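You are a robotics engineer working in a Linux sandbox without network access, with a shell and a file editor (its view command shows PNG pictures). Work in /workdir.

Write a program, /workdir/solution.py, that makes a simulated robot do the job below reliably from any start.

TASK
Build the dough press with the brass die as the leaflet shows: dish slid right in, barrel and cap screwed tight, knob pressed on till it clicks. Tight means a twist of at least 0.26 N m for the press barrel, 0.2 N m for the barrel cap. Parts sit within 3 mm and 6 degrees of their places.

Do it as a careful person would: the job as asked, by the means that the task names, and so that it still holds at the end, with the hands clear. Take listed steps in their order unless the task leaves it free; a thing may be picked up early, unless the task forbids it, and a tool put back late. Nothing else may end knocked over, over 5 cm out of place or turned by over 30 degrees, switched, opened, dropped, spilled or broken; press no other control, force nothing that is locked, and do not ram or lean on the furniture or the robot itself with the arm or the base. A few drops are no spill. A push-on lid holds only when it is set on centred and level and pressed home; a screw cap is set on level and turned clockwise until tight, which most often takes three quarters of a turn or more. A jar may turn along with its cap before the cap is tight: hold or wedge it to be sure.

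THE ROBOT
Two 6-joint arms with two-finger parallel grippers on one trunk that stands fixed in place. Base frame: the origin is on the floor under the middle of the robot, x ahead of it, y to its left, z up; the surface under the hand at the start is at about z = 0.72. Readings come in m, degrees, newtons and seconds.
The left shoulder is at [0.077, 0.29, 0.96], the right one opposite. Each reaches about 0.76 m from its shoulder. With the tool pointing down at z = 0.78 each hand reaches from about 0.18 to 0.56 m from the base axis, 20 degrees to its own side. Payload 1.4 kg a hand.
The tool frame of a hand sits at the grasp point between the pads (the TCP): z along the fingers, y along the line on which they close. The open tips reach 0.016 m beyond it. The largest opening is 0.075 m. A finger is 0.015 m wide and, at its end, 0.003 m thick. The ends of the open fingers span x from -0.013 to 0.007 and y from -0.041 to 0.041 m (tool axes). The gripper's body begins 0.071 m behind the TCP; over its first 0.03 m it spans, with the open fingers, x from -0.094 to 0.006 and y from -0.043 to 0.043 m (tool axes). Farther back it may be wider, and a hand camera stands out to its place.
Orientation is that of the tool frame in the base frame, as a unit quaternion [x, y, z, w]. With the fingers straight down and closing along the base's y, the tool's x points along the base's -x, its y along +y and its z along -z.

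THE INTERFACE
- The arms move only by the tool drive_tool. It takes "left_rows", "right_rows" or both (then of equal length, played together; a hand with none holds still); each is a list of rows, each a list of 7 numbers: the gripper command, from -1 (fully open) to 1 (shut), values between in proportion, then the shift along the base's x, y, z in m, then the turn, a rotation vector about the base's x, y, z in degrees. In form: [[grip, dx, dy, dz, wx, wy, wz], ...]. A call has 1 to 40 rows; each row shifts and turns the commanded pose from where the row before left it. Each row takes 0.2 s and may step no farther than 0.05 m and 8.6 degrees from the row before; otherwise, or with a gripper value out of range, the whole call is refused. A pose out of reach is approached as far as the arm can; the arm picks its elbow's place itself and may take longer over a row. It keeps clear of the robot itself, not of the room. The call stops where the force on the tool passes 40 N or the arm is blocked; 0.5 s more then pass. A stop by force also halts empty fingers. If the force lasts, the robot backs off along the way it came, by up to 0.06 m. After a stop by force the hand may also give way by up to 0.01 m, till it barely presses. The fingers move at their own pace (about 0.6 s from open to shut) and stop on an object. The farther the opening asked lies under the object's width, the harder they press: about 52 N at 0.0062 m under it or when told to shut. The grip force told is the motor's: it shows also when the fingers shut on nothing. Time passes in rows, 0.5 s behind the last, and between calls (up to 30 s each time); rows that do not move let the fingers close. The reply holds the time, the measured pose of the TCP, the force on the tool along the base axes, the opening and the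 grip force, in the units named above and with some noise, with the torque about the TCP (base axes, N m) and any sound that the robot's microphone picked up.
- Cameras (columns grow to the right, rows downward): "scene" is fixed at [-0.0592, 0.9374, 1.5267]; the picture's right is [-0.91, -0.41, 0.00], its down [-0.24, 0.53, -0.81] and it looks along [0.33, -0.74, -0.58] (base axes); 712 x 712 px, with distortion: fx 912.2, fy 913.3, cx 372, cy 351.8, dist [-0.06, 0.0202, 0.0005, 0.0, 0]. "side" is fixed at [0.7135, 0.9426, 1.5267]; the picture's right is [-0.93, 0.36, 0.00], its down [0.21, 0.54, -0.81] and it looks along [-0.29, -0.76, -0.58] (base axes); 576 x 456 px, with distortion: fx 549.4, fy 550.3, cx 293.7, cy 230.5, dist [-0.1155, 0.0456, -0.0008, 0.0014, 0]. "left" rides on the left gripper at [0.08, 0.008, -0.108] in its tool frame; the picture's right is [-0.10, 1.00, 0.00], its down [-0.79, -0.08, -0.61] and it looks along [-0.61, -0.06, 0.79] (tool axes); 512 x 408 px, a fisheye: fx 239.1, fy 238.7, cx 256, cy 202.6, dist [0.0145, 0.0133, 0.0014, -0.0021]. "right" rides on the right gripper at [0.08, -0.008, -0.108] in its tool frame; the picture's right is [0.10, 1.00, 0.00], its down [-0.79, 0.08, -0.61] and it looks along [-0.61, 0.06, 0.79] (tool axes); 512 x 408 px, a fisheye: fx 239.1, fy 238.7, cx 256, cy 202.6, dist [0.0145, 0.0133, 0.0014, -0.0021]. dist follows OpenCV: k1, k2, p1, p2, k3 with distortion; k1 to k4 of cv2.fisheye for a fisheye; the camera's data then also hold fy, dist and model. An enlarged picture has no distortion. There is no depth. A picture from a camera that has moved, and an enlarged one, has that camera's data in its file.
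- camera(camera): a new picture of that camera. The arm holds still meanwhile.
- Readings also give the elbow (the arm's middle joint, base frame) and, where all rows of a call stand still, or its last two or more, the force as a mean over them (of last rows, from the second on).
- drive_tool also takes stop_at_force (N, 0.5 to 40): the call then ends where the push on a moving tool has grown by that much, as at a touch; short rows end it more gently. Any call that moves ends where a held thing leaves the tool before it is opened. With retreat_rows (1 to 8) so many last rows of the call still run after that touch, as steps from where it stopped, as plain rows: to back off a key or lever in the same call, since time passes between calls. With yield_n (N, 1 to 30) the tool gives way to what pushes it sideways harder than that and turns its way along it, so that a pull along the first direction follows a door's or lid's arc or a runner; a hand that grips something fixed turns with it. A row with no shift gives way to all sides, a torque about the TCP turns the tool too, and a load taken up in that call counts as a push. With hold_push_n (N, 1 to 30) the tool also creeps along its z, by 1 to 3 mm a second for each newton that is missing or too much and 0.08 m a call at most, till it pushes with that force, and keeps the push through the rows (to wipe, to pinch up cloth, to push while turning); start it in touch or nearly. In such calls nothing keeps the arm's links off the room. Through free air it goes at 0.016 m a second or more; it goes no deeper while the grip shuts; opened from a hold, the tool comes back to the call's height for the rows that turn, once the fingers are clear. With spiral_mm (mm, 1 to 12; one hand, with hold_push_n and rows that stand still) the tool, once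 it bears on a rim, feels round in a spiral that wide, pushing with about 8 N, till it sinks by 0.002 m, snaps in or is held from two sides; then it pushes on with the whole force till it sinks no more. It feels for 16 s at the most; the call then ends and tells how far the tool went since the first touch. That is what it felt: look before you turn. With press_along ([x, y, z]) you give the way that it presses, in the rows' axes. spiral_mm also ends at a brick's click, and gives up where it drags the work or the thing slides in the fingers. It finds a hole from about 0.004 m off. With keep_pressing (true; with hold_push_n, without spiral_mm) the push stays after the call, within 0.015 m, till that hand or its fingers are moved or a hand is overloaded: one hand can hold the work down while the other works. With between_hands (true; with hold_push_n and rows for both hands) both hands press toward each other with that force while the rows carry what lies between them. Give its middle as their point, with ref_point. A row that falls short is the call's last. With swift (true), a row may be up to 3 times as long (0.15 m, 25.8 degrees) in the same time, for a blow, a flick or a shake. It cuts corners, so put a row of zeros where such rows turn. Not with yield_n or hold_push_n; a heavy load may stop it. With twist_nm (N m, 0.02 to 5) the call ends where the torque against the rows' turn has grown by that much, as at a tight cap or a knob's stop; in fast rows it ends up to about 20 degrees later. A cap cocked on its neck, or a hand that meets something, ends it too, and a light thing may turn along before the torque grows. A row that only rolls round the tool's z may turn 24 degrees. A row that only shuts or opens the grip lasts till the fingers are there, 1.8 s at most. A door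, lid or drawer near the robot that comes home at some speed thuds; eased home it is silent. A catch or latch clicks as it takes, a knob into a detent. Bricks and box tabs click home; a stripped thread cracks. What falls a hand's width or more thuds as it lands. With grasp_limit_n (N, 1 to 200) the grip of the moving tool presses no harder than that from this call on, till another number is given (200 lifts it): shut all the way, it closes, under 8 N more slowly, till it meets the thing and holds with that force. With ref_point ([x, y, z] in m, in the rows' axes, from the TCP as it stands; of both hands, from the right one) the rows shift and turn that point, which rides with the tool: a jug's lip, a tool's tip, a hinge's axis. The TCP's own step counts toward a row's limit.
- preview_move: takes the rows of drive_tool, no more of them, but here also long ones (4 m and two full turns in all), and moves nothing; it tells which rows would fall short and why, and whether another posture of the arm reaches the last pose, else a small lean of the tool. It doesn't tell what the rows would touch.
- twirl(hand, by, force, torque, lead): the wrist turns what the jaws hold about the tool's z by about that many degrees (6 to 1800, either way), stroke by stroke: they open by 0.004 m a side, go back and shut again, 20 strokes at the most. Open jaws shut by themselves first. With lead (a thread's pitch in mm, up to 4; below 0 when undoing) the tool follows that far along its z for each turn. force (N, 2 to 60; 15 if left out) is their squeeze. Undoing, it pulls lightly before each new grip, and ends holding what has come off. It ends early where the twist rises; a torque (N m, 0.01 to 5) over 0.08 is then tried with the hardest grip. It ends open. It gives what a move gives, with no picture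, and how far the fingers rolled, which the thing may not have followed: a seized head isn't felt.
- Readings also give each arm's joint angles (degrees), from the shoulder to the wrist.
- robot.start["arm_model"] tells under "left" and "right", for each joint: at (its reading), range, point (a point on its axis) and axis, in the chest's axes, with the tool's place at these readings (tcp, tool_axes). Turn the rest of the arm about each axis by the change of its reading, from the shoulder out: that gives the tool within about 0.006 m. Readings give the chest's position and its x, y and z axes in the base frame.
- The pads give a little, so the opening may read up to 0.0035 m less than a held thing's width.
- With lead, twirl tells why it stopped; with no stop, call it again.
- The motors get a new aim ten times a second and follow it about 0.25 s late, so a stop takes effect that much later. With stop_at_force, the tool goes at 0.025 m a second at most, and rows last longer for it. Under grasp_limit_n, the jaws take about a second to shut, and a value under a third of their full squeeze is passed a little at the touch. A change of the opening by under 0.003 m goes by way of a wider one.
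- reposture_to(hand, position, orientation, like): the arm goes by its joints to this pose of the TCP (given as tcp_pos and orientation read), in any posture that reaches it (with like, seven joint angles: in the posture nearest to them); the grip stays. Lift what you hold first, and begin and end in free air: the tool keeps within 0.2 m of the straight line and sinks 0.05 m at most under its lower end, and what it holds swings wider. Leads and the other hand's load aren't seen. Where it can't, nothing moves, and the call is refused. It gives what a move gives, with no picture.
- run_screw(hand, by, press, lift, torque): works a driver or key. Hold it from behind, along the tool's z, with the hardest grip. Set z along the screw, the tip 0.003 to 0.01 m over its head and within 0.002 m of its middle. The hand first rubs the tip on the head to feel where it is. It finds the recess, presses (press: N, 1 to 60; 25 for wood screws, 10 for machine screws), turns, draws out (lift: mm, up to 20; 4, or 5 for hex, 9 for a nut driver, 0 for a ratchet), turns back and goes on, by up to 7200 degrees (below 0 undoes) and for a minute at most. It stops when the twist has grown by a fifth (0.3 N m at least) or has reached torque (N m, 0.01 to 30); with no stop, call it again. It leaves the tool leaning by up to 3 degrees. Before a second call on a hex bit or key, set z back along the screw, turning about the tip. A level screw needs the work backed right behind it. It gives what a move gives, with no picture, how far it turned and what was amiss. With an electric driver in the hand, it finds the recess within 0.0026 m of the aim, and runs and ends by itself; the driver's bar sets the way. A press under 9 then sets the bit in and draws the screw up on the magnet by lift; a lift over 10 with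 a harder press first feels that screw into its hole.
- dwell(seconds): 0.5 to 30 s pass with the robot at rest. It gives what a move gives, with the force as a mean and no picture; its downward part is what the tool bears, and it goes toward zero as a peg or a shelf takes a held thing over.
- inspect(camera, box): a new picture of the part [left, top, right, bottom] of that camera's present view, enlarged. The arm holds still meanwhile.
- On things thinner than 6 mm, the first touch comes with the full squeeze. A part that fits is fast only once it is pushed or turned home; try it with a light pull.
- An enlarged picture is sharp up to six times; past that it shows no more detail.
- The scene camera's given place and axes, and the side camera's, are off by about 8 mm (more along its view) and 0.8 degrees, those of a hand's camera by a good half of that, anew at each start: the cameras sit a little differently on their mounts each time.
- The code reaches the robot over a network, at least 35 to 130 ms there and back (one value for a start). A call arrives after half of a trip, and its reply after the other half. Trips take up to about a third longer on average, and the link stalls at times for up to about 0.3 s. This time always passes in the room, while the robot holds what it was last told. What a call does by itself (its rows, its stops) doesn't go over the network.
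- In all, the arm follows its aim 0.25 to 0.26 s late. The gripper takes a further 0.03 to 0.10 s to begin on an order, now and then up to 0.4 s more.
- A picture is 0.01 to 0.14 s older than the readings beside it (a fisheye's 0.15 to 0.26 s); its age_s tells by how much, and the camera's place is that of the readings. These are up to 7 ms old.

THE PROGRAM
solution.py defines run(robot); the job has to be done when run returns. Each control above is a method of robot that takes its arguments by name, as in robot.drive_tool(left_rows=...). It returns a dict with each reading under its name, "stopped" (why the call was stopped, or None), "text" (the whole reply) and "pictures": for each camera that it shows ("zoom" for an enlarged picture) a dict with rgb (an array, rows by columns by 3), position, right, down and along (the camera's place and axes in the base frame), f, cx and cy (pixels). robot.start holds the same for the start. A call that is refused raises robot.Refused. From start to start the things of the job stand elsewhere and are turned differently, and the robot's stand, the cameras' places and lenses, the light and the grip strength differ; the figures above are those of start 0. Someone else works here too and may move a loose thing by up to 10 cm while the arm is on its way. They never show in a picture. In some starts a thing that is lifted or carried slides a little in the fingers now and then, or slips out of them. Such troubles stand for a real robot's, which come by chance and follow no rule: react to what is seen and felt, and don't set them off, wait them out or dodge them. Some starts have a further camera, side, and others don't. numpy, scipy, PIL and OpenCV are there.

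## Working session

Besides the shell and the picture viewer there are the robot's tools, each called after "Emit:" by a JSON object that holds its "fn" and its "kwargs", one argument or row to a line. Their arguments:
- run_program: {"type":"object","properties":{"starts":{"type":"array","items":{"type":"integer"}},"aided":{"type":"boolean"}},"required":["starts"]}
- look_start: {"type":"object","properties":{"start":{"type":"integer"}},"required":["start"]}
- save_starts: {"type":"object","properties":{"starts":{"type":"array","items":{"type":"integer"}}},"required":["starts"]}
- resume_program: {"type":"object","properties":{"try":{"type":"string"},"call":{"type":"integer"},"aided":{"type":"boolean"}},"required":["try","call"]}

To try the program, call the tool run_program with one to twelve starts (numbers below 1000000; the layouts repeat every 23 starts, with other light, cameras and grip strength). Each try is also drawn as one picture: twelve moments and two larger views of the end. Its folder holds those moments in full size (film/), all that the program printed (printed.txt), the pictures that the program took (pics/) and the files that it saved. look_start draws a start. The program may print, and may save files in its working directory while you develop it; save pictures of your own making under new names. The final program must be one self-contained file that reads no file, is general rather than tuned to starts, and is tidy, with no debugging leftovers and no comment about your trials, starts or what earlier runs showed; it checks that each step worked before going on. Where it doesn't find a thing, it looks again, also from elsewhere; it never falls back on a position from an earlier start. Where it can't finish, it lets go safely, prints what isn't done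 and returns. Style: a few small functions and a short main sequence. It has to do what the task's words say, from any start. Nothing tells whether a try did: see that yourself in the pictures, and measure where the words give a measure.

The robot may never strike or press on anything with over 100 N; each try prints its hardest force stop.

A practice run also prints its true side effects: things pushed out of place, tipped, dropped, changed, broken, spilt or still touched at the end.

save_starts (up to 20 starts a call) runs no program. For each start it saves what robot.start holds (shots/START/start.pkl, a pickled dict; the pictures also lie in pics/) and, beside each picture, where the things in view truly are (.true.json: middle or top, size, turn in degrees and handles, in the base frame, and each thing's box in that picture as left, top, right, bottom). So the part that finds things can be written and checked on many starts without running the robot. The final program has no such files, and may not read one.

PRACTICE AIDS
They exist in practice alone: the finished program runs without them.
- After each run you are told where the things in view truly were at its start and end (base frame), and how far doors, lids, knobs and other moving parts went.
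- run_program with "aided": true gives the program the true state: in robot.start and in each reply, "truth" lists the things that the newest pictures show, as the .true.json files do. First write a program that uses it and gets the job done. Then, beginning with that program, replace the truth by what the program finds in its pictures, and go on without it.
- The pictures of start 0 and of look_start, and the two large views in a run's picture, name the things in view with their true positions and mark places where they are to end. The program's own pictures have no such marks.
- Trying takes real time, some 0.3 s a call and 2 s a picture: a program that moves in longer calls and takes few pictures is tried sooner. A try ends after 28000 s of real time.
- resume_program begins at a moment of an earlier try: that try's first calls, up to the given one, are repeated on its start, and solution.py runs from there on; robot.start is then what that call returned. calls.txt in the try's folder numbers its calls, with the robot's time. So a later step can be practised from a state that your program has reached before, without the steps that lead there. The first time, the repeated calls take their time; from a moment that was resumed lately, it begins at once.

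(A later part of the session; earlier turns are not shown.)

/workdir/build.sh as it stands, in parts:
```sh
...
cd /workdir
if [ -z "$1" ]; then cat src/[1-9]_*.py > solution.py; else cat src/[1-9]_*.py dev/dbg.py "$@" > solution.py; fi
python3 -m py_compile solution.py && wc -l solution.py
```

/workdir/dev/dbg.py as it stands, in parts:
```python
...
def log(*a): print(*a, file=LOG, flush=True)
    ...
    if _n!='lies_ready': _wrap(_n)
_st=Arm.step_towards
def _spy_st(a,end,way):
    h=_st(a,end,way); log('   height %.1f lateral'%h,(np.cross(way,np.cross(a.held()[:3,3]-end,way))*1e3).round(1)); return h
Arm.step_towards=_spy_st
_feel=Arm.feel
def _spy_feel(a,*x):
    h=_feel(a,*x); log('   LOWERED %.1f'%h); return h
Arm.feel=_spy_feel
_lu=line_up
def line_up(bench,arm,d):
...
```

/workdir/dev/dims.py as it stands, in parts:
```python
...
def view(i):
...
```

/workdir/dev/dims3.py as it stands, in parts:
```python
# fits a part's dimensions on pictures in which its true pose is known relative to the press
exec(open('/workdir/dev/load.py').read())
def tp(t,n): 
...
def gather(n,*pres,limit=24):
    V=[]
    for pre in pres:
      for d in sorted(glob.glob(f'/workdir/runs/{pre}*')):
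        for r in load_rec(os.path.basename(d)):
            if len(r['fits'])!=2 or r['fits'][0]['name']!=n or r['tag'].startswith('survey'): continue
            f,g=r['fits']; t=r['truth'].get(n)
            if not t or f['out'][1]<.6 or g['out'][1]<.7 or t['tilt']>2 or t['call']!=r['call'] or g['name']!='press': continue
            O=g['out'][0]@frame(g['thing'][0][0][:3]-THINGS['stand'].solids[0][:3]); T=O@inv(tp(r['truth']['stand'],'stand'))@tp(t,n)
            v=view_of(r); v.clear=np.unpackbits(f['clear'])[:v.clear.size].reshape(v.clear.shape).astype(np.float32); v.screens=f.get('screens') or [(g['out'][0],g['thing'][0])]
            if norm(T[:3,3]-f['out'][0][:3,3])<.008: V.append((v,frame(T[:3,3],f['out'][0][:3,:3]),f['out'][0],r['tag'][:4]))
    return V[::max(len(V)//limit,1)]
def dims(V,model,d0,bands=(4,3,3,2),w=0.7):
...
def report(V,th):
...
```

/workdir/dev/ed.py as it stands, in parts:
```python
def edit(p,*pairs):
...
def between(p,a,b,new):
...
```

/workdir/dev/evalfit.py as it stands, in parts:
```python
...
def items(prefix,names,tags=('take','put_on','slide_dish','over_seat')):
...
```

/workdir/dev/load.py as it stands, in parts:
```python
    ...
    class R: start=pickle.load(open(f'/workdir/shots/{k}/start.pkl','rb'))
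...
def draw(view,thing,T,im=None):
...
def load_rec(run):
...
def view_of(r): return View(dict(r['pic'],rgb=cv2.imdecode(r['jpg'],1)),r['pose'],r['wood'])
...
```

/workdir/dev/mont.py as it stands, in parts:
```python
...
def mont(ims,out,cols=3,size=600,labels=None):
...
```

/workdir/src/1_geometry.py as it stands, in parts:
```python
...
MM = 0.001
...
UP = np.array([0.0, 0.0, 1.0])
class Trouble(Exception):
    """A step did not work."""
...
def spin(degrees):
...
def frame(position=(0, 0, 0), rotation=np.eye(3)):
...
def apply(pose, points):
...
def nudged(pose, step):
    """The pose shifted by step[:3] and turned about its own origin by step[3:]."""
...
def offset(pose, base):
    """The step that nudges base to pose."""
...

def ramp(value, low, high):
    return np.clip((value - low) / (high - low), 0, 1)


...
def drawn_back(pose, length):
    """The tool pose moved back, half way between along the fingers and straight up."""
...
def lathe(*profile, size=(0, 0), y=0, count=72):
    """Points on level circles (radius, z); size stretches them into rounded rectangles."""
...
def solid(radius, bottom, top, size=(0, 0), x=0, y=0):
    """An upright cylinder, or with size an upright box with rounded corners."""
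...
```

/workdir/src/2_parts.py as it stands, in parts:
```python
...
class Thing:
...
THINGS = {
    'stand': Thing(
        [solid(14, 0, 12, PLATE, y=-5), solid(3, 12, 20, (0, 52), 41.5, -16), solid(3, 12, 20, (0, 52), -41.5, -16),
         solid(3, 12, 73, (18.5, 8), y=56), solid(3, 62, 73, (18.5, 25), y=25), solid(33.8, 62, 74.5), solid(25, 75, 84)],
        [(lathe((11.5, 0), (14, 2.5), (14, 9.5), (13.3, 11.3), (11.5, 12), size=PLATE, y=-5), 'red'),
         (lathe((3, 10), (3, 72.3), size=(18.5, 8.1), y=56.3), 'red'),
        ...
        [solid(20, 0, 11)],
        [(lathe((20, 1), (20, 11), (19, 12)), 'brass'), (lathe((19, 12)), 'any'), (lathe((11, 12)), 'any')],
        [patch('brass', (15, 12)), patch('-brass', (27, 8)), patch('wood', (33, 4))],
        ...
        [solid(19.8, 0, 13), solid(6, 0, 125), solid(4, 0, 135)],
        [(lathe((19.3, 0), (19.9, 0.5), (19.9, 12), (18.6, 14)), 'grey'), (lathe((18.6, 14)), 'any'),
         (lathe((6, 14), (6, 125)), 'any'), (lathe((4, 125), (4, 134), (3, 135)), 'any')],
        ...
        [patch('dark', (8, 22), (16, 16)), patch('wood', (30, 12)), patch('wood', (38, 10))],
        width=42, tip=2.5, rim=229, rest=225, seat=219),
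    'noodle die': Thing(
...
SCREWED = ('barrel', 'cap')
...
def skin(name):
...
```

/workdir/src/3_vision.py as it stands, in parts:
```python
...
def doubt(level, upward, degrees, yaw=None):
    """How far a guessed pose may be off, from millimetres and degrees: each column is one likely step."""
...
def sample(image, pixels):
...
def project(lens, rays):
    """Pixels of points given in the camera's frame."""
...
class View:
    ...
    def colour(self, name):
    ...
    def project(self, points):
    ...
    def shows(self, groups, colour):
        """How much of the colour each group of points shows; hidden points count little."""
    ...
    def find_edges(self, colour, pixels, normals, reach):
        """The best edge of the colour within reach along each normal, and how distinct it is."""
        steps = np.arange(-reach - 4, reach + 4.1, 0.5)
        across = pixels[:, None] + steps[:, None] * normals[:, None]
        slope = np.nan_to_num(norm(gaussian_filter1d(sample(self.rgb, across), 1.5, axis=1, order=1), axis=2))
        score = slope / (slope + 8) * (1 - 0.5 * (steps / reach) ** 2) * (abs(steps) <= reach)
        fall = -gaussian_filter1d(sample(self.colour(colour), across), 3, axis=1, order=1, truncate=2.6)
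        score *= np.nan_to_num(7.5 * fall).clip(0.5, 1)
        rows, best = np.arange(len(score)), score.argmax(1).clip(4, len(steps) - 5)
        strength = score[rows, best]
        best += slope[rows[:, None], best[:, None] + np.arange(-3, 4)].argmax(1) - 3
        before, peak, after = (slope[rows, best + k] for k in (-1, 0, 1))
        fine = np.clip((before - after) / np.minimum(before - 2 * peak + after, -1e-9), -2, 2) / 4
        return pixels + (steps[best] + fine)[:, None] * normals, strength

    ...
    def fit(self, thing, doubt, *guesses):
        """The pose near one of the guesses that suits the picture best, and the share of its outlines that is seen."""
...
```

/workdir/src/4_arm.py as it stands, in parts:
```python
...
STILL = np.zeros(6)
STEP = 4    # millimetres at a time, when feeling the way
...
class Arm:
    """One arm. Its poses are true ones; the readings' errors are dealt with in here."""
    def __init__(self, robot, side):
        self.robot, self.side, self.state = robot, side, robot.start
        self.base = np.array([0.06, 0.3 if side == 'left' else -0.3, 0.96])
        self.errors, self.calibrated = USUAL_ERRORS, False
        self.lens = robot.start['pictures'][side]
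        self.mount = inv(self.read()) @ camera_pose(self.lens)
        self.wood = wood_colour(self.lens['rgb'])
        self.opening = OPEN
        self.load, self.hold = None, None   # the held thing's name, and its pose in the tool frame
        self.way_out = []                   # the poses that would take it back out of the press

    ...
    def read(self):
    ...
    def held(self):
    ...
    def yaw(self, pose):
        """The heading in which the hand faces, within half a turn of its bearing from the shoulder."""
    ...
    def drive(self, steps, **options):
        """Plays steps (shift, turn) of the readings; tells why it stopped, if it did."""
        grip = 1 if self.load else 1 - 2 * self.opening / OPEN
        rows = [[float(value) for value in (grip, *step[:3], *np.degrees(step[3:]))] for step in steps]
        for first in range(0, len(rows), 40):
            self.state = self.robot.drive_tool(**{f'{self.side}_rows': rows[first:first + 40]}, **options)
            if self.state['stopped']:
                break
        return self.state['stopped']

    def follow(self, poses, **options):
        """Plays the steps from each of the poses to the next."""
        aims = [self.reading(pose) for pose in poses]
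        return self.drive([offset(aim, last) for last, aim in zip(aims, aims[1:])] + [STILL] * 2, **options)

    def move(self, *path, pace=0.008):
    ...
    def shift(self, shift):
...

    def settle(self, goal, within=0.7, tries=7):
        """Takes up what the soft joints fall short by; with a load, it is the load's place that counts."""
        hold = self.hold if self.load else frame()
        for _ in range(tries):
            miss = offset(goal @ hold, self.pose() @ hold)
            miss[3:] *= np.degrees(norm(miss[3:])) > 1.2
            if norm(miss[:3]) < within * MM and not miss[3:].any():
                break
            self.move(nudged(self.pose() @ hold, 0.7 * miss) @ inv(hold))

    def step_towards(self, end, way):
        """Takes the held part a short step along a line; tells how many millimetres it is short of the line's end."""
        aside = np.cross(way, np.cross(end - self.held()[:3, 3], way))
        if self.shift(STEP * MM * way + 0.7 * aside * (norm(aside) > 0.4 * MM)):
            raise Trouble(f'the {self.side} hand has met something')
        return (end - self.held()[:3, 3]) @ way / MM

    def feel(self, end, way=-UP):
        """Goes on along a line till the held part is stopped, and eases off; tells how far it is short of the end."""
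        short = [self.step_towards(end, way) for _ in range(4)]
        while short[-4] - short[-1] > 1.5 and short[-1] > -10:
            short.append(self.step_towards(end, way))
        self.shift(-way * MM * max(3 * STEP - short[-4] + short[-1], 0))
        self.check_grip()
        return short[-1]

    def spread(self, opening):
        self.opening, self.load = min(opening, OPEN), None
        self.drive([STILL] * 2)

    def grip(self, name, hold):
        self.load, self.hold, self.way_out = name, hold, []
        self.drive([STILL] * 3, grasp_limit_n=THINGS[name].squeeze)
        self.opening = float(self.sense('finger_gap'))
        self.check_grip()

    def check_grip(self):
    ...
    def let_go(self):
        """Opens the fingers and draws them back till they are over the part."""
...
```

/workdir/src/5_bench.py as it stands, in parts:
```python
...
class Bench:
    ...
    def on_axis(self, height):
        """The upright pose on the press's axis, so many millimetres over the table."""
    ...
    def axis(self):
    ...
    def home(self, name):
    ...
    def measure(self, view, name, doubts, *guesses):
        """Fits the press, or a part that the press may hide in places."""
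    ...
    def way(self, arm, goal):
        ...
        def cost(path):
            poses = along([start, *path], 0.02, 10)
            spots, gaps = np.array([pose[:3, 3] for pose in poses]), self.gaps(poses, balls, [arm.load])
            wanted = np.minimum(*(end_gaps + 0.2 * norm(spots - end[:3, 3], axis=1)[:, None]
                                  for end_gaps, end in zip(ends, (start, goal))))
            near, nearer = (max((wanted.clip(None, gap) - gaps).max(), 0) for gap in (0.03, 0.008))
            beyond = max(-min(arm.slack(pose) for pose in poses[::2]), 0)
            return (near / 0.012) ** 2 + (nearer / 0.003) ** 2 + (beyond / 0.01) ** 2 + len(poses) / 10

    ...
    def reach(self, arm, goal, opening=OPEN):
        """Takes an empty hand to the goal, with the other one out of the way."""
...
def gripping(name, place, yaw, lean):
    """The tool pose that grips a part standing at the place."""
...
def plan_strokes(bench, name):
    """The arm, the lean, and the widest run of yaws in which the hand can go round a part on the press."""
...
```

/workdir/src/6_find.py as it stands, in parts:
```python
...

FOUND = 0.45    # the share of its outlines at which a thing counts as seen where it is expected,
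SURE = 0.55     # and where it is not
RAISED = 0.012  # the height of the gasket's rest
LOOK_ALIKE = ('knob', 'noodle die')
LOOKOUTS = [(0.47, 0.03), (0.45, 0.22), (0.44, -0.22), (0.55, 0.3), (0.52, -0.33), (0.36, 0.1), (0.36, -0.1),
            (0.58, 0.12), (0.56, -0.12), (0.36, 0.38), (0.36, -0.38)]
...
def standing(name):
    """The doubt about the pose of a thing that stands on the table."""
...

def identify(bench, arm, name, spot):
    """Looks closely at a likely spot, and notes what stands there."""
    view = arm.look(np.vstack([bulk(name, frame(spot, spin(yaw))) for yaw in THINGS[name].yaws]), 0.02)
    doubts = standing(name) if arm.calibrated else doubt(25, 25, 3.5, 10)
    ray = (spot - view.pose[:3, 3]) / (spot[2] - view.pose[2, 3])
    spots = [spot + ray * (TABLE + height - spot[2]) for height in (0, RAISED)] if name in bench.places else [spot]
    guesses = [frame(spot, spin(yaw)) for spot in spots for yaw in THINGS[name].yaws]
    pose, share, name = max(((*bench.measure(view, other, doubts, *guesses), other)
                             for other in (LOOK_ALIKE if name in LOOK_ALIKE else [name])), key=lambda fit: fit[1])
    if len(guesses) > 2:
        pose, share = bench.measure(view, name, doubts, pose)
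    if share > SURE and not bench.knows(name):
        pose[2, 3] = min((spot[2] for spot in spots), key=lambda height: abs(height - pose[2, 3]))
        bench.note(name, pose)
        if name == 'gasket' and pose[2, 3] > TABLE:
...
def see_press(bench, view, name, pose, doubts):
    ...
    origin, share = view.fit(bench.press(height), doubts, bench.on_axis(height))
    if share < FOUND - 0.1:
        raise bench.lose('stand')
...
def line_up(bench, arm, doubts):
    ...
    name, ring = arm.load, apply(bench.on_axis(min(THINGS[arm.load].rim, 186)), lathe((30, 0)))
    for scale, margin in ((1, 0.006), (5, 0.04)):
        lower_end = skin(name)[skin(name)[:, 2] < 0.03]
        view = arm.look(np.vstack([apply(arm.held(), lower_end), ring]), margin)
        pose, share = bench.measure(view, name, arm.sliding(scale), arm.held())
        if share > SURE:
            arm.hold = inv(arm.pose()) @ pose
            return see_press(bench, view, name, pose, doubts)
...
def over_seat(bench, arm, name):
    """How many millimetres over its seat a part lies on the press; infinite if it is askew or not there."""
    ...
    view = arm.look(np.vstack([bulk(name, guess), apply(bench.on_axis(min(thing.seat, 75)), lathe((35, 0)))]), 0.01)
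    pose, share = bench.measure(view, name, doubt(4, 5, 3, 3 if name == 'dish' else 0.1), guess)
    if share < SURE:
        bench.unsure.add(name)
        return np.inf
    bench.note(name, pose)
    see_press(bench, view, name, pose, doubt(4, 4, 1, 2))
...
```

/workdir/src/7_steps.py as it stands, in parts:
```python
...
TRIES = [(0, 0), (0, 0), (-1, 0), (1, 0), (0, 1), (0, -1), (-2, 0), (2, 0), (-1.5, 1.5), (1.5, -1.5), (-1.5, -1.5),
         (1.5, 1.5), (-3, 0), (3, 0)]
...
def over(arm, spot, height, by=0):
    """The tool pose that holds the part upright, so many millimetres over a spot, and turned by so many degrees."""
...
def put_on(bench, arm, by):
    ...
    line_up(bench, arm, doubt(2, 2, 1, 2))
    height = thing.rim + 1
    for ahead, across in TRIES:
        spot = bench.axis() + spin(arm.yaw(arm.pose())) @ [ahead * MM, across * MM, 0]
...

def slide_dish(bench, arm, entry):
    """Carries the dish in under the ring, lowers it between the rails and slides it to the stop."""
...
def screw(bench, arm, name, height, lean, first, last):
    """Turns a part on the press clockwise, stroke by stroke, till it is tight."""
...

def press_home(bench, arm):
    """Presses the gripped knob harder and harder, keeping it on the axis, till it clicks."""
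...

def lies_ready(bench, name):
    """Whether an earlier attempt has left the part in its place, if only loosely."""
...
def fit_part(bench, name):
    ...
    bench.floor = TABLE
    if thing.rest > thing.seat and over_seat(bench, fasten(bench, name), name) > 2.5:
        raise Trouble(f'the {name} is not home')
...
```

```bash
cd /workdir && grep -oh "heard: [a-z ,]*" runs/01[68]*/log.txt | sort | uniq -c; cat > dev/surv.py <<'E'
# shares of true and false finds in the surveys
exec(open('/workdir/dev/load.py').read())
from collections import defaultdict
T=defaultdict(list);F=defaultdict(list)
for pre in sys.argv[1:]:
  for d in sorted(glob.glob(f'/workdir/runs/{pre}*')):
    for i,r in enumerate(load_rec(os.path.basename(d))):
        if not r['tag'].startswith('survey') or not r['fits']: continue
        f=max(r['fits'][-1:] if r['fits'][-1]['name'] not in LOOK_ALIKE else r['fits'][-2:],key=lambda f:f['out'][1]); n=f['name'].replace('press','stand'); t=r['truth'].get(n)
        ok=t and norm(np.subtract(t['centre'][:2],f['out'][0][:2,3]))<(.05 if n=='stand' else .02)
        (T if ok else F)[n].append((round(f['out'][1]*100),d.split('start')[1]+':'+str(i)))
for n in T: print(n,len(T[n]),'true low',' '.join(f'{s}@{k}' for s,k in sorted(T[n])[:4]),'| false high',len(F[n]),' '.join(f'{s}@{k}' for s,k in sorted(F[n])[::-1][:3]))
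E
python3 dev/surv.py 018; cat > /tmp/a.py <<'E'
exec(open('/workdir/dev/dims3.py').read())
V=gather('cap','016','018')
def cap(r0,r1,h1,rf,hf,rm,hm,rh,hh,rs,hs): return Thing([solid(27.3, 0, 15)],[(lathe((r0, 0), (r1, h1), (rf,hf), (rm, hm)), 'red'), (lathe((rs, hs)), 'any'),(lathe((rh, hh)), 'any')])
th=dims(V,cap,dict(r0=27.6,r1=27.6,h1=15.2,rf=26.3,hf=16.2,rm=22,hm=17,rh=6.7,hh=17,rs=27.6,hs=15.15)); report(V,th)
mont([draw(v,th,v.fit(th,doubt(4,4,2,.1),T)[0]) for v,T,*_ in (V[3],V[-1])],'v/a.png',2,700)
E
python3 /tmp/a.py
```

```text
      1 heard: snap
stand 2 true low 81@0:1 84@11:1 | false high 0 
dish 2 true low 80@0:17 82@11:30 | false high 4 54@11:17 51@11:27 49@11:18
barrel 2 true low 85@11:21 89@0:19 | false high 0 
cap 2 true low 96@11:23 98@0:22 | false high 114 58@11:90 43@11:95 43@11:122
die 2 true low 79@11:19 83@0:28 | false high 0 
gasket 2 true low 67@0:29 83@11:20 | false high 1 35@0:18
knob 2 true low 90@11:25 93@0:32 | false high 5 79@0:33 36@0:37 27@0:34
plunger 2 true low 91@0:36 93@11:22 | false high 4 37@0:31 27@0:30 17@0:20
noodle die 1 true low 84@11:24 | false high 2 26@0:25 22@0:26
14 {'r0': 27.62, 'r1': 27.63, 'h1': 15.01, 'rf': 26.01, 'hf': 16.2, 'rm': 22.0, 'hm': 16.95, 'rh': 6.74, 'hh': 16.96, 'rs': 27.62, 'hs': 15.15}
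p55°:89,0.2 p54°:91,0.2 p55°:87,-0.3 p53°:87,-0.4 p51°:92,-0.2 p50°:91,0.1 o39°:95,0.5 o40°:96,-0.0 o41°:95,-0.0 o35°:94,0.1 o40°:96,0.1 o41°:94,0.1 p82°:70,0.0 p82°:73,-0.6 | mean 0.89 -0.02
```

View /workdir/v/a.png

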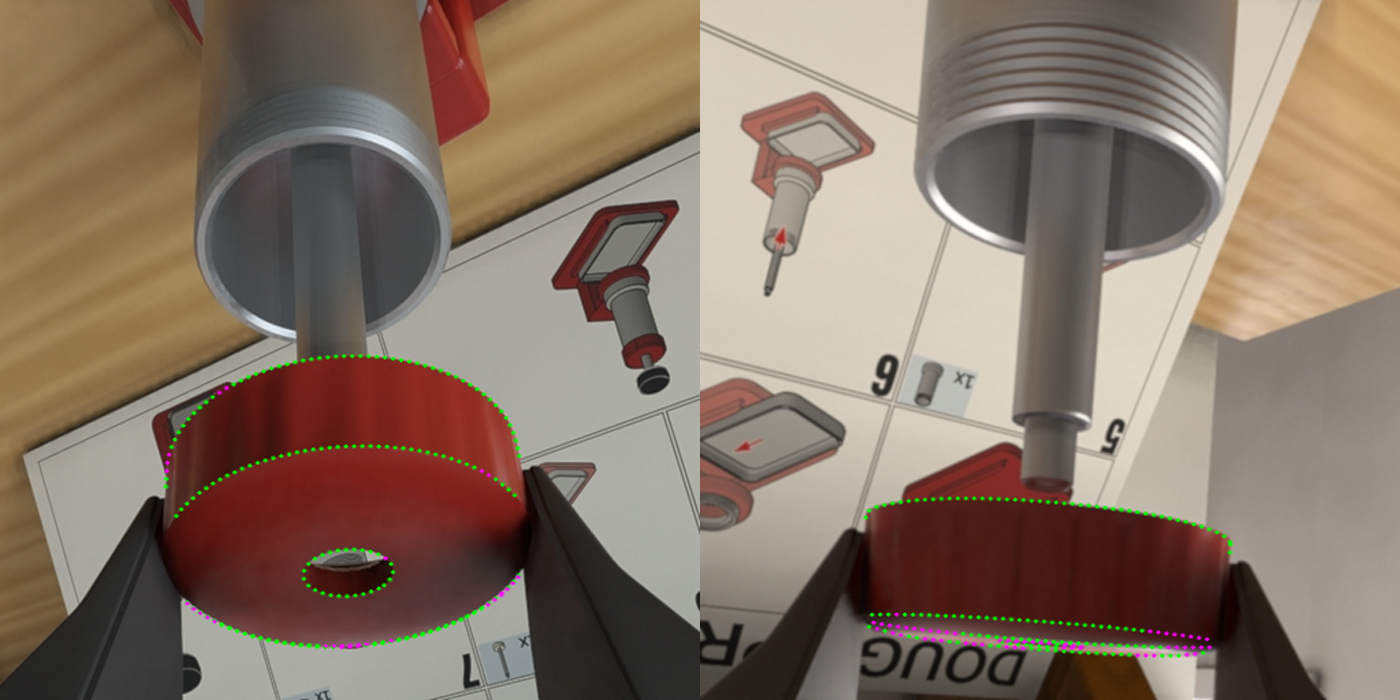

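```bash
cd /workdir && cat > dev/one.py <<'E'
# one.py out cols size RUNPREFIX k:i:j ...  draws single fits
exec(open('/workdir/dev/load.py').read())
ims=[];lab=[];C={}
for a in sys.argv[5:]:
    k,i,j=a.split(':'); R=C.get(k) or load_rec(f'{sys.argv[4]}_start{k}'); C[k]=R; r=R[int(i)]; f=r['fits'][int(j)]
    v=view_of(r); v.clear=np.unpackbits(f['clear'])[:v.clear.size].reshape(v.clear.shape).astype(np.float32); v.screens=f.get('screens',[])
    ims.append(draw(v,THINGS.get(f['name']) or Thing(*f['thing']),f['out'][0])); lab.append(f"{a} {f['name']} {f['out'][1]:.2f}")
mont(ims,sys.argv[1],int(sys.argv[2]),int(sys.argv[3]),lab)
E
python3 dev/one.py v/a.png 4 380 018 0:33:0 0:33:1 0:32:0 0:29:0 11:17:-1 11:24:0 11:24:1 0:78:0
```

```text
(no output)
```

View /workdir/v/a.png

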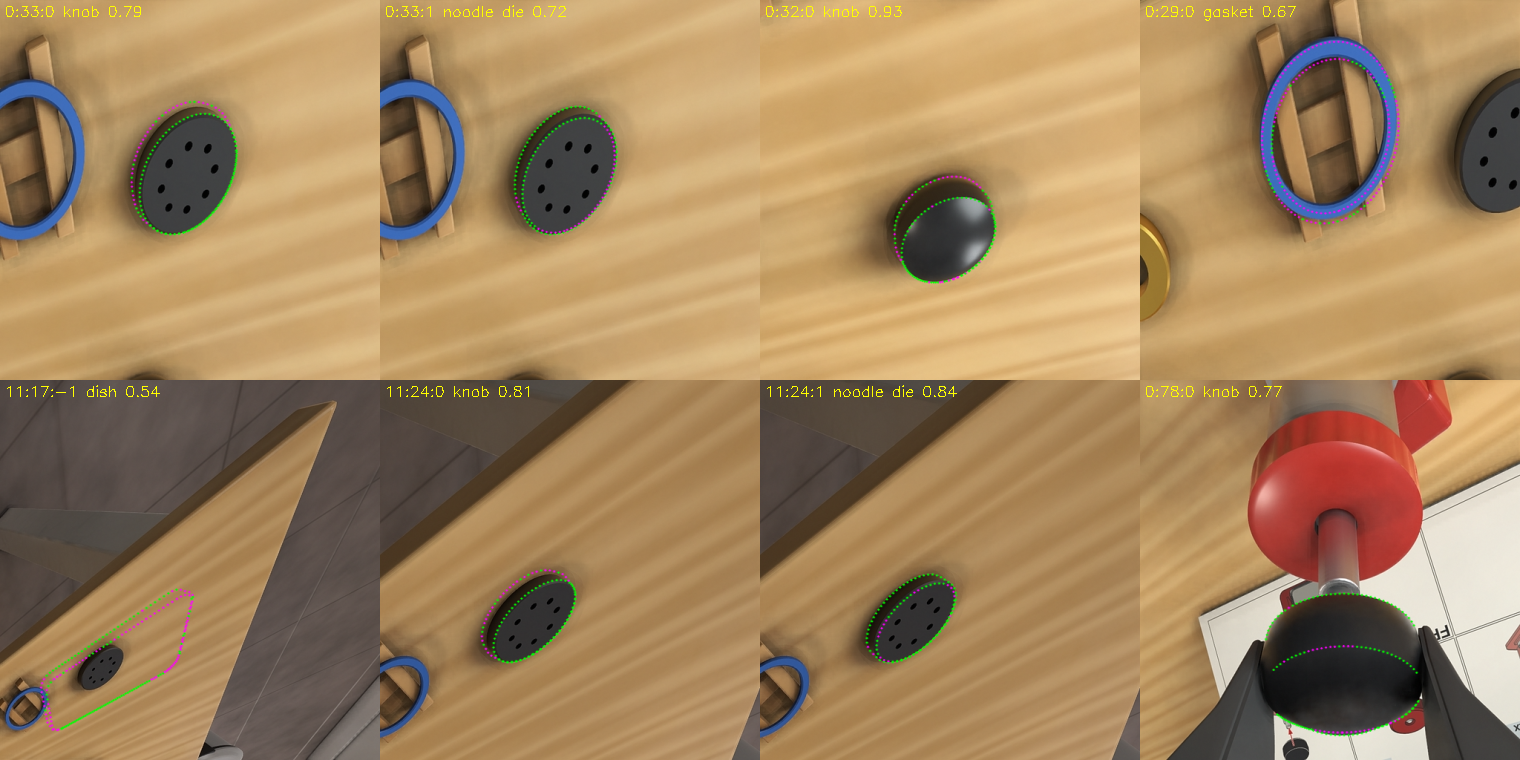

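```bash
cd /workdir && cat > /tmp/a.py <<'E'
exec(open('/workdir/dev/load.py').read())
from collections import defaultdict
def holes(view,pose):
    rings=view.project(apply(pose,np.array([lathe((r,12)) for r in (11,12.5,14)])))
    shade=np.log(np.nan_to_num(sample(view.rgb,rings)).sum(2)+12)
    return abs(np.fft.rfft(shade)[:,8]).max()/72
A=defaultdict(list); Cc=defaultdict(list)
for d in sorted(glob.glob('/workdir/runs/01[68]*')):
    for i,r in enumerate(load_rec(os.path.basename(d))):
        if not r['tag'].startswith('survey') or not r['fits']: continue
        f=max(r['fits'],key=lambda f:f['out'][1]); n=f['name'].replace('press','stand')
        if f['out'][1]<.48 or n not in THINGS: continue
        what=next((m for m,t in r['truth'].items() if m!='rest' and norm(np.subtract(t['centre'][:2],f['out'][0][:2,3]))<(.05 if m=='stand' else .02)),'none')
        v=view_of(r); v.clear=np.unpackbits(f['clear'])[:v.clear.size].reshape(v.clear.shape).astype(np.float32)
        P,c=THINGS[n].patches[0]; Cc[n,what==n or what in LOOK_ALIKE and n in LOOK_ALIKE].append(round(float(v.shows(apply(f['out'][0],P),c)),2))
        if n in LOOK_ALIKE:
            p,s=v.fit(THINGS['noodle die'],standing('knob'),f['guess']); A[what].append(round(holes(v,p)*1000))
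print(dict(A))
for k in sorted(Cc): print(k,sorted(Cc[k]))
E
python3 /tmp/a.py
```

```text
{'knob': [6, 10, 17, 7, 13, 4, 4, 8], 'noodle die': [596, 621, 635, 568, 535, 479, 577, 586, 561, 612, 595], 'none': [5, 7]}
('barrel', True) [0.59, 0.61, 0.62, 0.64, 0.64, 0.65, 0.66, 0.66, 0.68, 0.72]
('cap', False) [0.5]
('cap', True) [0.85, 0.94, 0.97, 0.97, 0.97, 1.0, 1.0, 1.0, 1.0, 1.0]
('die', True) [0.99, 0.99, 1.0, 1.0, 1.0, 1.0, 1.0, 1.0, 1.0, 1.0]
('dish', False) [0.29, 0.3, 1.0, 1.0, 1.0]
('dish', True) [1.0, 1.0, 1.0, 1.0, 1.0, 1.0, 1.0, 1.0, 1.0]
('gasket', True) [1.0, 1.0, 1.0, 1.0, 1.0, 1.0, 1.0, 1.0, 1.0, 1.0, 1.0, 1.0]
('knob', False) [0.6, 0.95]
('knob', True) [0.22, 0.57, 0.62, 0.64, 0.69, 0.73, 0.73, 0.74, 0.84, 0.84, 0.86, 0.91, 0.96, 0.96]
('noodle die', True) [0.49, 0.59, 0.69, 1.0, 1.0]
('plunger', False) [0.95]
('plunger', True) [0.79, 0.9, 0.9, 0.91, 0.91, 0.92, 0.93, 0.93, 0.94, 0.95, 0.98]
('stand', True) [0.75, 0.81, 0.88, 0.88, 0.88, 0.88, 0.88, 0.88, 0.88, 0.94, 1.0]
```

```bash
cd /workdir && cat > /tmp/w.py <<'E'
exec(open('/workdir/dev/ed.py').read())
edit('src/1_geometry.py',("def ramp(",'''def across(vector, way):
    return vector - way * (vector @ way)


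def beyond(vector, length):
    """The part of a vector that exceeds the length."""
    return vector * max(1 - length / max(norm(vector), 1e-9), 0)


def ramp('''))
edit('src/2_parts.py',
("""        [solid(27.3, 0, 15)],
        [(lathe((27.3, 0), (27.3, 14.9), (20, 16.4), (8, 17)), 'red'), (lathe((27.3, 14.85)), 'any'),
         (lathe((6.7, 16.7)), 'any')],""","""        [solid(27.5, 0, 15)],
        [(lathe((27.62, 0), (27.62, 15), (26, 16.2), (22, 16.95)), 'red'), (lathe((27.62, 15.15)), 'any'),
         (lathe((6.74, 16.95)), 'any')],"""),
("[(lathe((20, 1), (20, 11), (19, 12)), 'brass'), (lathe((19, 12)), 'any'),","[(lathe((20.05, 1), (20.05, 11), (19.07, 12)), 'brass'), (lathe((19.07, 12)), 'any'),"),
("lathe((19.3, 0), (19.9, 0.5), (19.9, 12), (18.6, 14)), 'grey'), (lathe((18.6, 14)), 'any'),","lathe((19.3, 0), (19.95, 0.5), (19.95, 12.2), (18.65, 14.2)), 'grey'), (lathe((18.65, 14.2)), 'any'),"),
("tip=2.5, rim=229, rest=225, seat=219)","tip=2.5, rim=229, rest=219, seat=219, play=4)"))
edit('src/3_vision.py',("        across = pixels[:, None]","        line = pixels[:, None]"),("sample(self.rgb, across)","sample(self.rgb, line)"),("sample(self.colour(colour), across)","sample(self.colour(colour), line)"))
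edit('src/4_arm.py',
("        self.way_out = []  ","        self.strain = np.zeros(3)           # what the hand has fallen short of its commands by\n        self.heard = ''                     # the sounds since it last gripped\n        self.way_out = []  "),
("""            if self.state['stopped']:
""","""            self.heard += self.state['text'].partition('heard')[2]
            if self.state['stopped']:
"""),
("""        return self.drive([offset(aim, last) for last, aim in zip(aims, aims[1:])] + [STILL] * 2, **options)
""","""        stopped = self.drive([offset(aim, last) for last, aim in zip(aims, aims[1:])] + [STILL] * 2, **options)
        self.strain = (self.strain + poses[-1][:3, 3] - self.pose()[:3, 3]) * (not stopped)
        return stopped
"""),
("self.load, self.hold, self.way_out = name, hold, []","self.load, self.hold, self.way_out, self.heard = name, hold, [], ''"))
between('src/4_arm.py',"    def settle(self","    def spread(self",'''    def settle(self, goal, within=0.7, tries=7):
        """Takes up what the soft joints fall short by, without forcing; with a load, it is the load's place that counts."""
        hold, loose = self.hold if self.load else frame(), self.strain
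        for _ in range(tries):
            miss = offset(goal @ hold, self.pose() @ hold)
            miss[3:] *= np.degrees(norm(miss[3:])) > 1.2
            if norm(miss[:3]) < within * MM and not miss[3:].any():
                return
            step = 0.7 * miss
            step[:3] -= beyond(self.strain - loose + step[:3], 0.016)
            self.move(nudged(self.pose() @ hold, step) @ inv(hold))
        if norm(self.strain - loose) > 0.012:
            self.shift(-beyond(self.strain - loose, 0.005))

    def feel(self, end, way=-UP, firmness=3):
        """Takes the held part along a line in short steps, till so many of them get it no farther or it snaps home.
        Then eases off, and tells how many millimetres the part is short of the line's end."""
        short, loose = [], self.strain
        while len(short) <= firmness or short[-1 - firmness] - short[-1] > firmness / 2 and short[-1] > -10:
            aside = 0.7 * beyond(across(end - self.held()[:3, 3], way), 0.2 * MM)
            aside -= beyond(across(self.strain - loose, way) + aside, 0.01)
            if self.shift(STEP * MM * way + aside):
                raise Trouble(f'the {self.side} hand has met something')
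            short.append((end - self.held()[:3, 3]) @ way / MM)
            if 'snap' in self.heard:
                break
        steps = short[-1 - firmness:]
        pushed = max(STEP * (len(steps) - 1) - steps[0] + steps[-1], 0) * MM
        self.shift(-way * pushed - beyond(across(self.strain - loose, way), 0.004))
        self.check_grip()
        return short[-1]

''')
edit('src/5_bench.py',("beyond = max(","too_far = max("),("(beyond / 0.01)","(too_far / 0.01)"))
edit('src/6_find.py',("FOUND = 0.45    #","FOUND = 0.5     #"),("SURE = 0.55     #","SURE = 0.62     #"),("LOOK_ALIKE = ('knob', 'noodle die')\n",""),
("def identify(",'''def perforated(view, pose):
    """Whether a dark disc shows the noodle die's ring of eight holes."""
    rings = view.project(apply(pose, np.array([lathe((radius, 12)) for radius in (11, 12.5, 14)])))
    shade = np.log(np.nan_to_num(sample(view.rgb, rings)).sum(2) + 12)
    return abs(np.fft.rfft(shade, norm='forward')[:, 8]).max() > 0.12


def identify('''),
('''    pose, share, name = max(((*bench.measure(view, other, doubts, *guesses), other)
                             for other in (LOOK_ALIKE if name in LOOK_ALIKE else [name])), key=lambda fit: fit[1])
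''','''    if name in ('knob', 'noodle die'):
        name = 'noodle die' if perforated(view, bench.measure(view, 'noodle die', doubts, *guesses)[0]) else 'knob'
    pose, share = bench.measure(view, name, doubts, *guesses)
'''),
("    if share < FOUND - 0.1:","    if share < FOUND - 0.1:"),
("""    for scale, margin in ((1, 0.006), (5, 0.04)):
        lower_end = skin(name)[skin(name)[:, 2] < 0.03]
""","""    lower_end = skin(name)[skin(name)[:, 2] < 0.03]
    for scale, margin, enough in ((1, 0.006, SURE), (5, 0.04, FOUND)):
"""),
("""        if share > SURE:
            arm.hold""","""        if share > enough:
            arm.hold"""),
("""    pose, share = bench.measure(view, name, doubt(4, 5, 3, 3 if name == 'dish' else 0.1), guess)
    if share < SURE:
        bench.unsure.add(name)
        return np.inf
""","""    for scale in (1, 3):
        pose, share = bench.measure(view, name, scale * doubt(4, 5, 3, 3 if name == 'dish' else 0.1), guess)
        if share > SURE:
            break
    if share < FOUND:
        bench.unsure.add(name)
        return np.inf
"""))
between('src/7_steps.py',"    height = thing.rim + 1\n","def slide_dish",'''    height, tries = thing.rim + 1, list(TRIES)
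    while tries:
        spot = bench.axis() + spin(arm.yaw(arm.pose())) @ [*tries.pop(0), 0] * MM
        arm.settle(over(arm, spot, height + 3), 0.6)
        before, height = height, thing.rest + arm.feel(spot + UP * thing.rest * MM)
        if height > thing.rest + thing.play:
            line_up(bench, arm, doubt(2, 2, 1, 2))
            height = (arm.held()[2, 3] - bench.axis()[2]) / MM
        if height < thing.rest + thing.play:
            return
        if height < before - 10:
            tries = list(TRIES)
    raise Trouble(f'the {name} does not go into its place')


''')
between('src/7_steps.py',"def press_home","def lies_ready",'''def press_home(bench, arm, height, lean, yaw):
    """Presses the knob harder and harder till it snaps on."""
    arm.settle(gripping('knob', bench.on_axis(height), yaw, lean))
    arm.grip('knob', inv(arm.pose()) @ bench.on_axis(height))
    arm.feel(bench.home('knob')[:3, 3], firmness=11)
    arm.let_go()


def fasten(bench, name):
    """Screws or presses a part that lies loose on the press; returns the arm that did it."""
    thing, (arm, lean, first, last) = THINGS[name], plan_strokes(bench, name)
    first = first if name in SCREWED else (first + last) / 2
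    above = max(thing.top - thing.tip + 20, 50) * MM
    bench.reach(arm, drawn_back(gripping(name, bench.on_axis(thing.rest), first, lean), above), (thing.width + 16) * MM)
    height = thing.seat + over_seat(bench, arm, name)
    if height > thing.rest + thing.play + 1:
        raise Trouble(f'the {name} does not lie ready')
    arm.move(gripping(name, bench.on_axis(height), first, lean))
    if name in SCREWED:
        screw(bench, arm, name, height, lean, first, last)
    else:
        press_home(bench, arm, height, lean, first)
    return arm


''')
edit('src/7_steps.py',("    if thing.rest > thing.seat and over_seat(","    loose = name in SCREWED or name == 'knob' and not any('snap' in arm.heard for arm in bench.arms)\n    if loose and over_seat("))
edit('dev/dbg.py',('''_st=Arm.step_towards
def _spy_st(a,end,way):
    h=_st(a,end,way); log('   height %.1f lateral'%h,(np.cross(way,np.cross(a.held()[:3,3]-end,way))*1e3).round(1)); return h
Arm.step_towards=_spy_st
_feel=Arm.feel
def _spy_feel(a,*x):
    h=_feel(a,*x); log('   LOWERED %.1f'%h); return h
''','''_sh=Arm.shift; FEEL=[None]
def _spy_sh(a,s):
    r=_sh(a,s)
    if FEEL[0] is not None and a.load: end,way=FEEL[0]; d=a.held()[:3,3]-end; log('   height %.1f lateral'%(-d@way*1e3),(across(d,way)*1e3).round(1),'s',(a.strain*1e3).round())
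    return r
Arm.shift=_spy_sh
_feel=Arm.feel
def _spy_feel(a,end,way=-UP,**k):
    FEEL[0]=end,way
    try: h=_feel(a,end,way,**k)
    finally: FEEL[0]=None
    log('   LOWERED %.1f'%h); return h
'''))
E
python3 /tmp/w.py; sed -i "s/ if r\['fits'\]\[-1\]\['name'\] not in LOOK_ALIKE else r\['fits'\]\[-2:\]//" dev/surv.py; ./build.sh dev/full.py; grep -h -o ".\{30\}heard.\{0,60\}" runs/018_start0/log.txt
```

```text
1410 solution.py
6, 0.09, 0.03] gap 40.1 51.4  heard: snap
```

```bash
cd /workdir && ls && ls src dev runs | head -100 && wc -l src/*.py solution.py && cat build.sh dev/full.py
```

```text
__pycache__
build.sh
dev
lay.py
pics
runs
shots
solution.py
src
src_016
src_old
start0
v
dev:
bad.py
base0.py
common.py
dbg.py
dims.py
dims2.py
dims3.py
e1.py
e2.py
e3.py
e4.py
e5.py
e6.py
e7.py
e8.py
e9.py
ed.py
errmodel.py
errmodel2.py
evalfit.py
fit0.py
full.py
load.py
meas.py
mont.py
one.py
plans.py
posefit.py
poses.pkl
scale.py
show.py
showlog.py
sq.py
standfit.py
surv.py
t.py
tips.py
tips2.py
vis.py

runs:
003_start4
004_start4
005_start0
006_start0
007_start0
007_start1
007_start2
007_start3
007_start4
007_start9
008_start4
009_start0
010_start0
011_start0
012_start0
013_start0
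013_start1
013_start12
013_start17
013_start21
013_start4
014_start0
015_start0
016_start1
016_start2
016_start3
016_start4
016_start5
016_start6
016_start7
016_start8
017_start1
017_start2
017_start3
018_start0
018_start11

src:
1_geometry.py
2_parts.py
3_vision.py
4_arm.py
5_bench.py
6_find.py
7_steps.py
   138 src/1_geometry.py
   120 src/2_parts.py
   180 src/3_vision.py
   197 src/4_arm.py
   225 src/5_bench.py
   201 src/6_find.py
   225 src/7_steps.py
  1410 solution.py
  2696 total
#!/bin/bash
# ./build.sh            -> final program;  ./build.sh dev/exp.py -> with debugging wrapper and that experiment
cd /workdir
if [ -z "$1" ]; then cat src/[1-9]_*.py > solution.py; else cat src/[1-9]_*.py dev/dbg.py "$@" > solution.py; fi
python3 -m py_compile solution.py && wc -l solution.py
@guarded
def run(robot): _run(robot)
```

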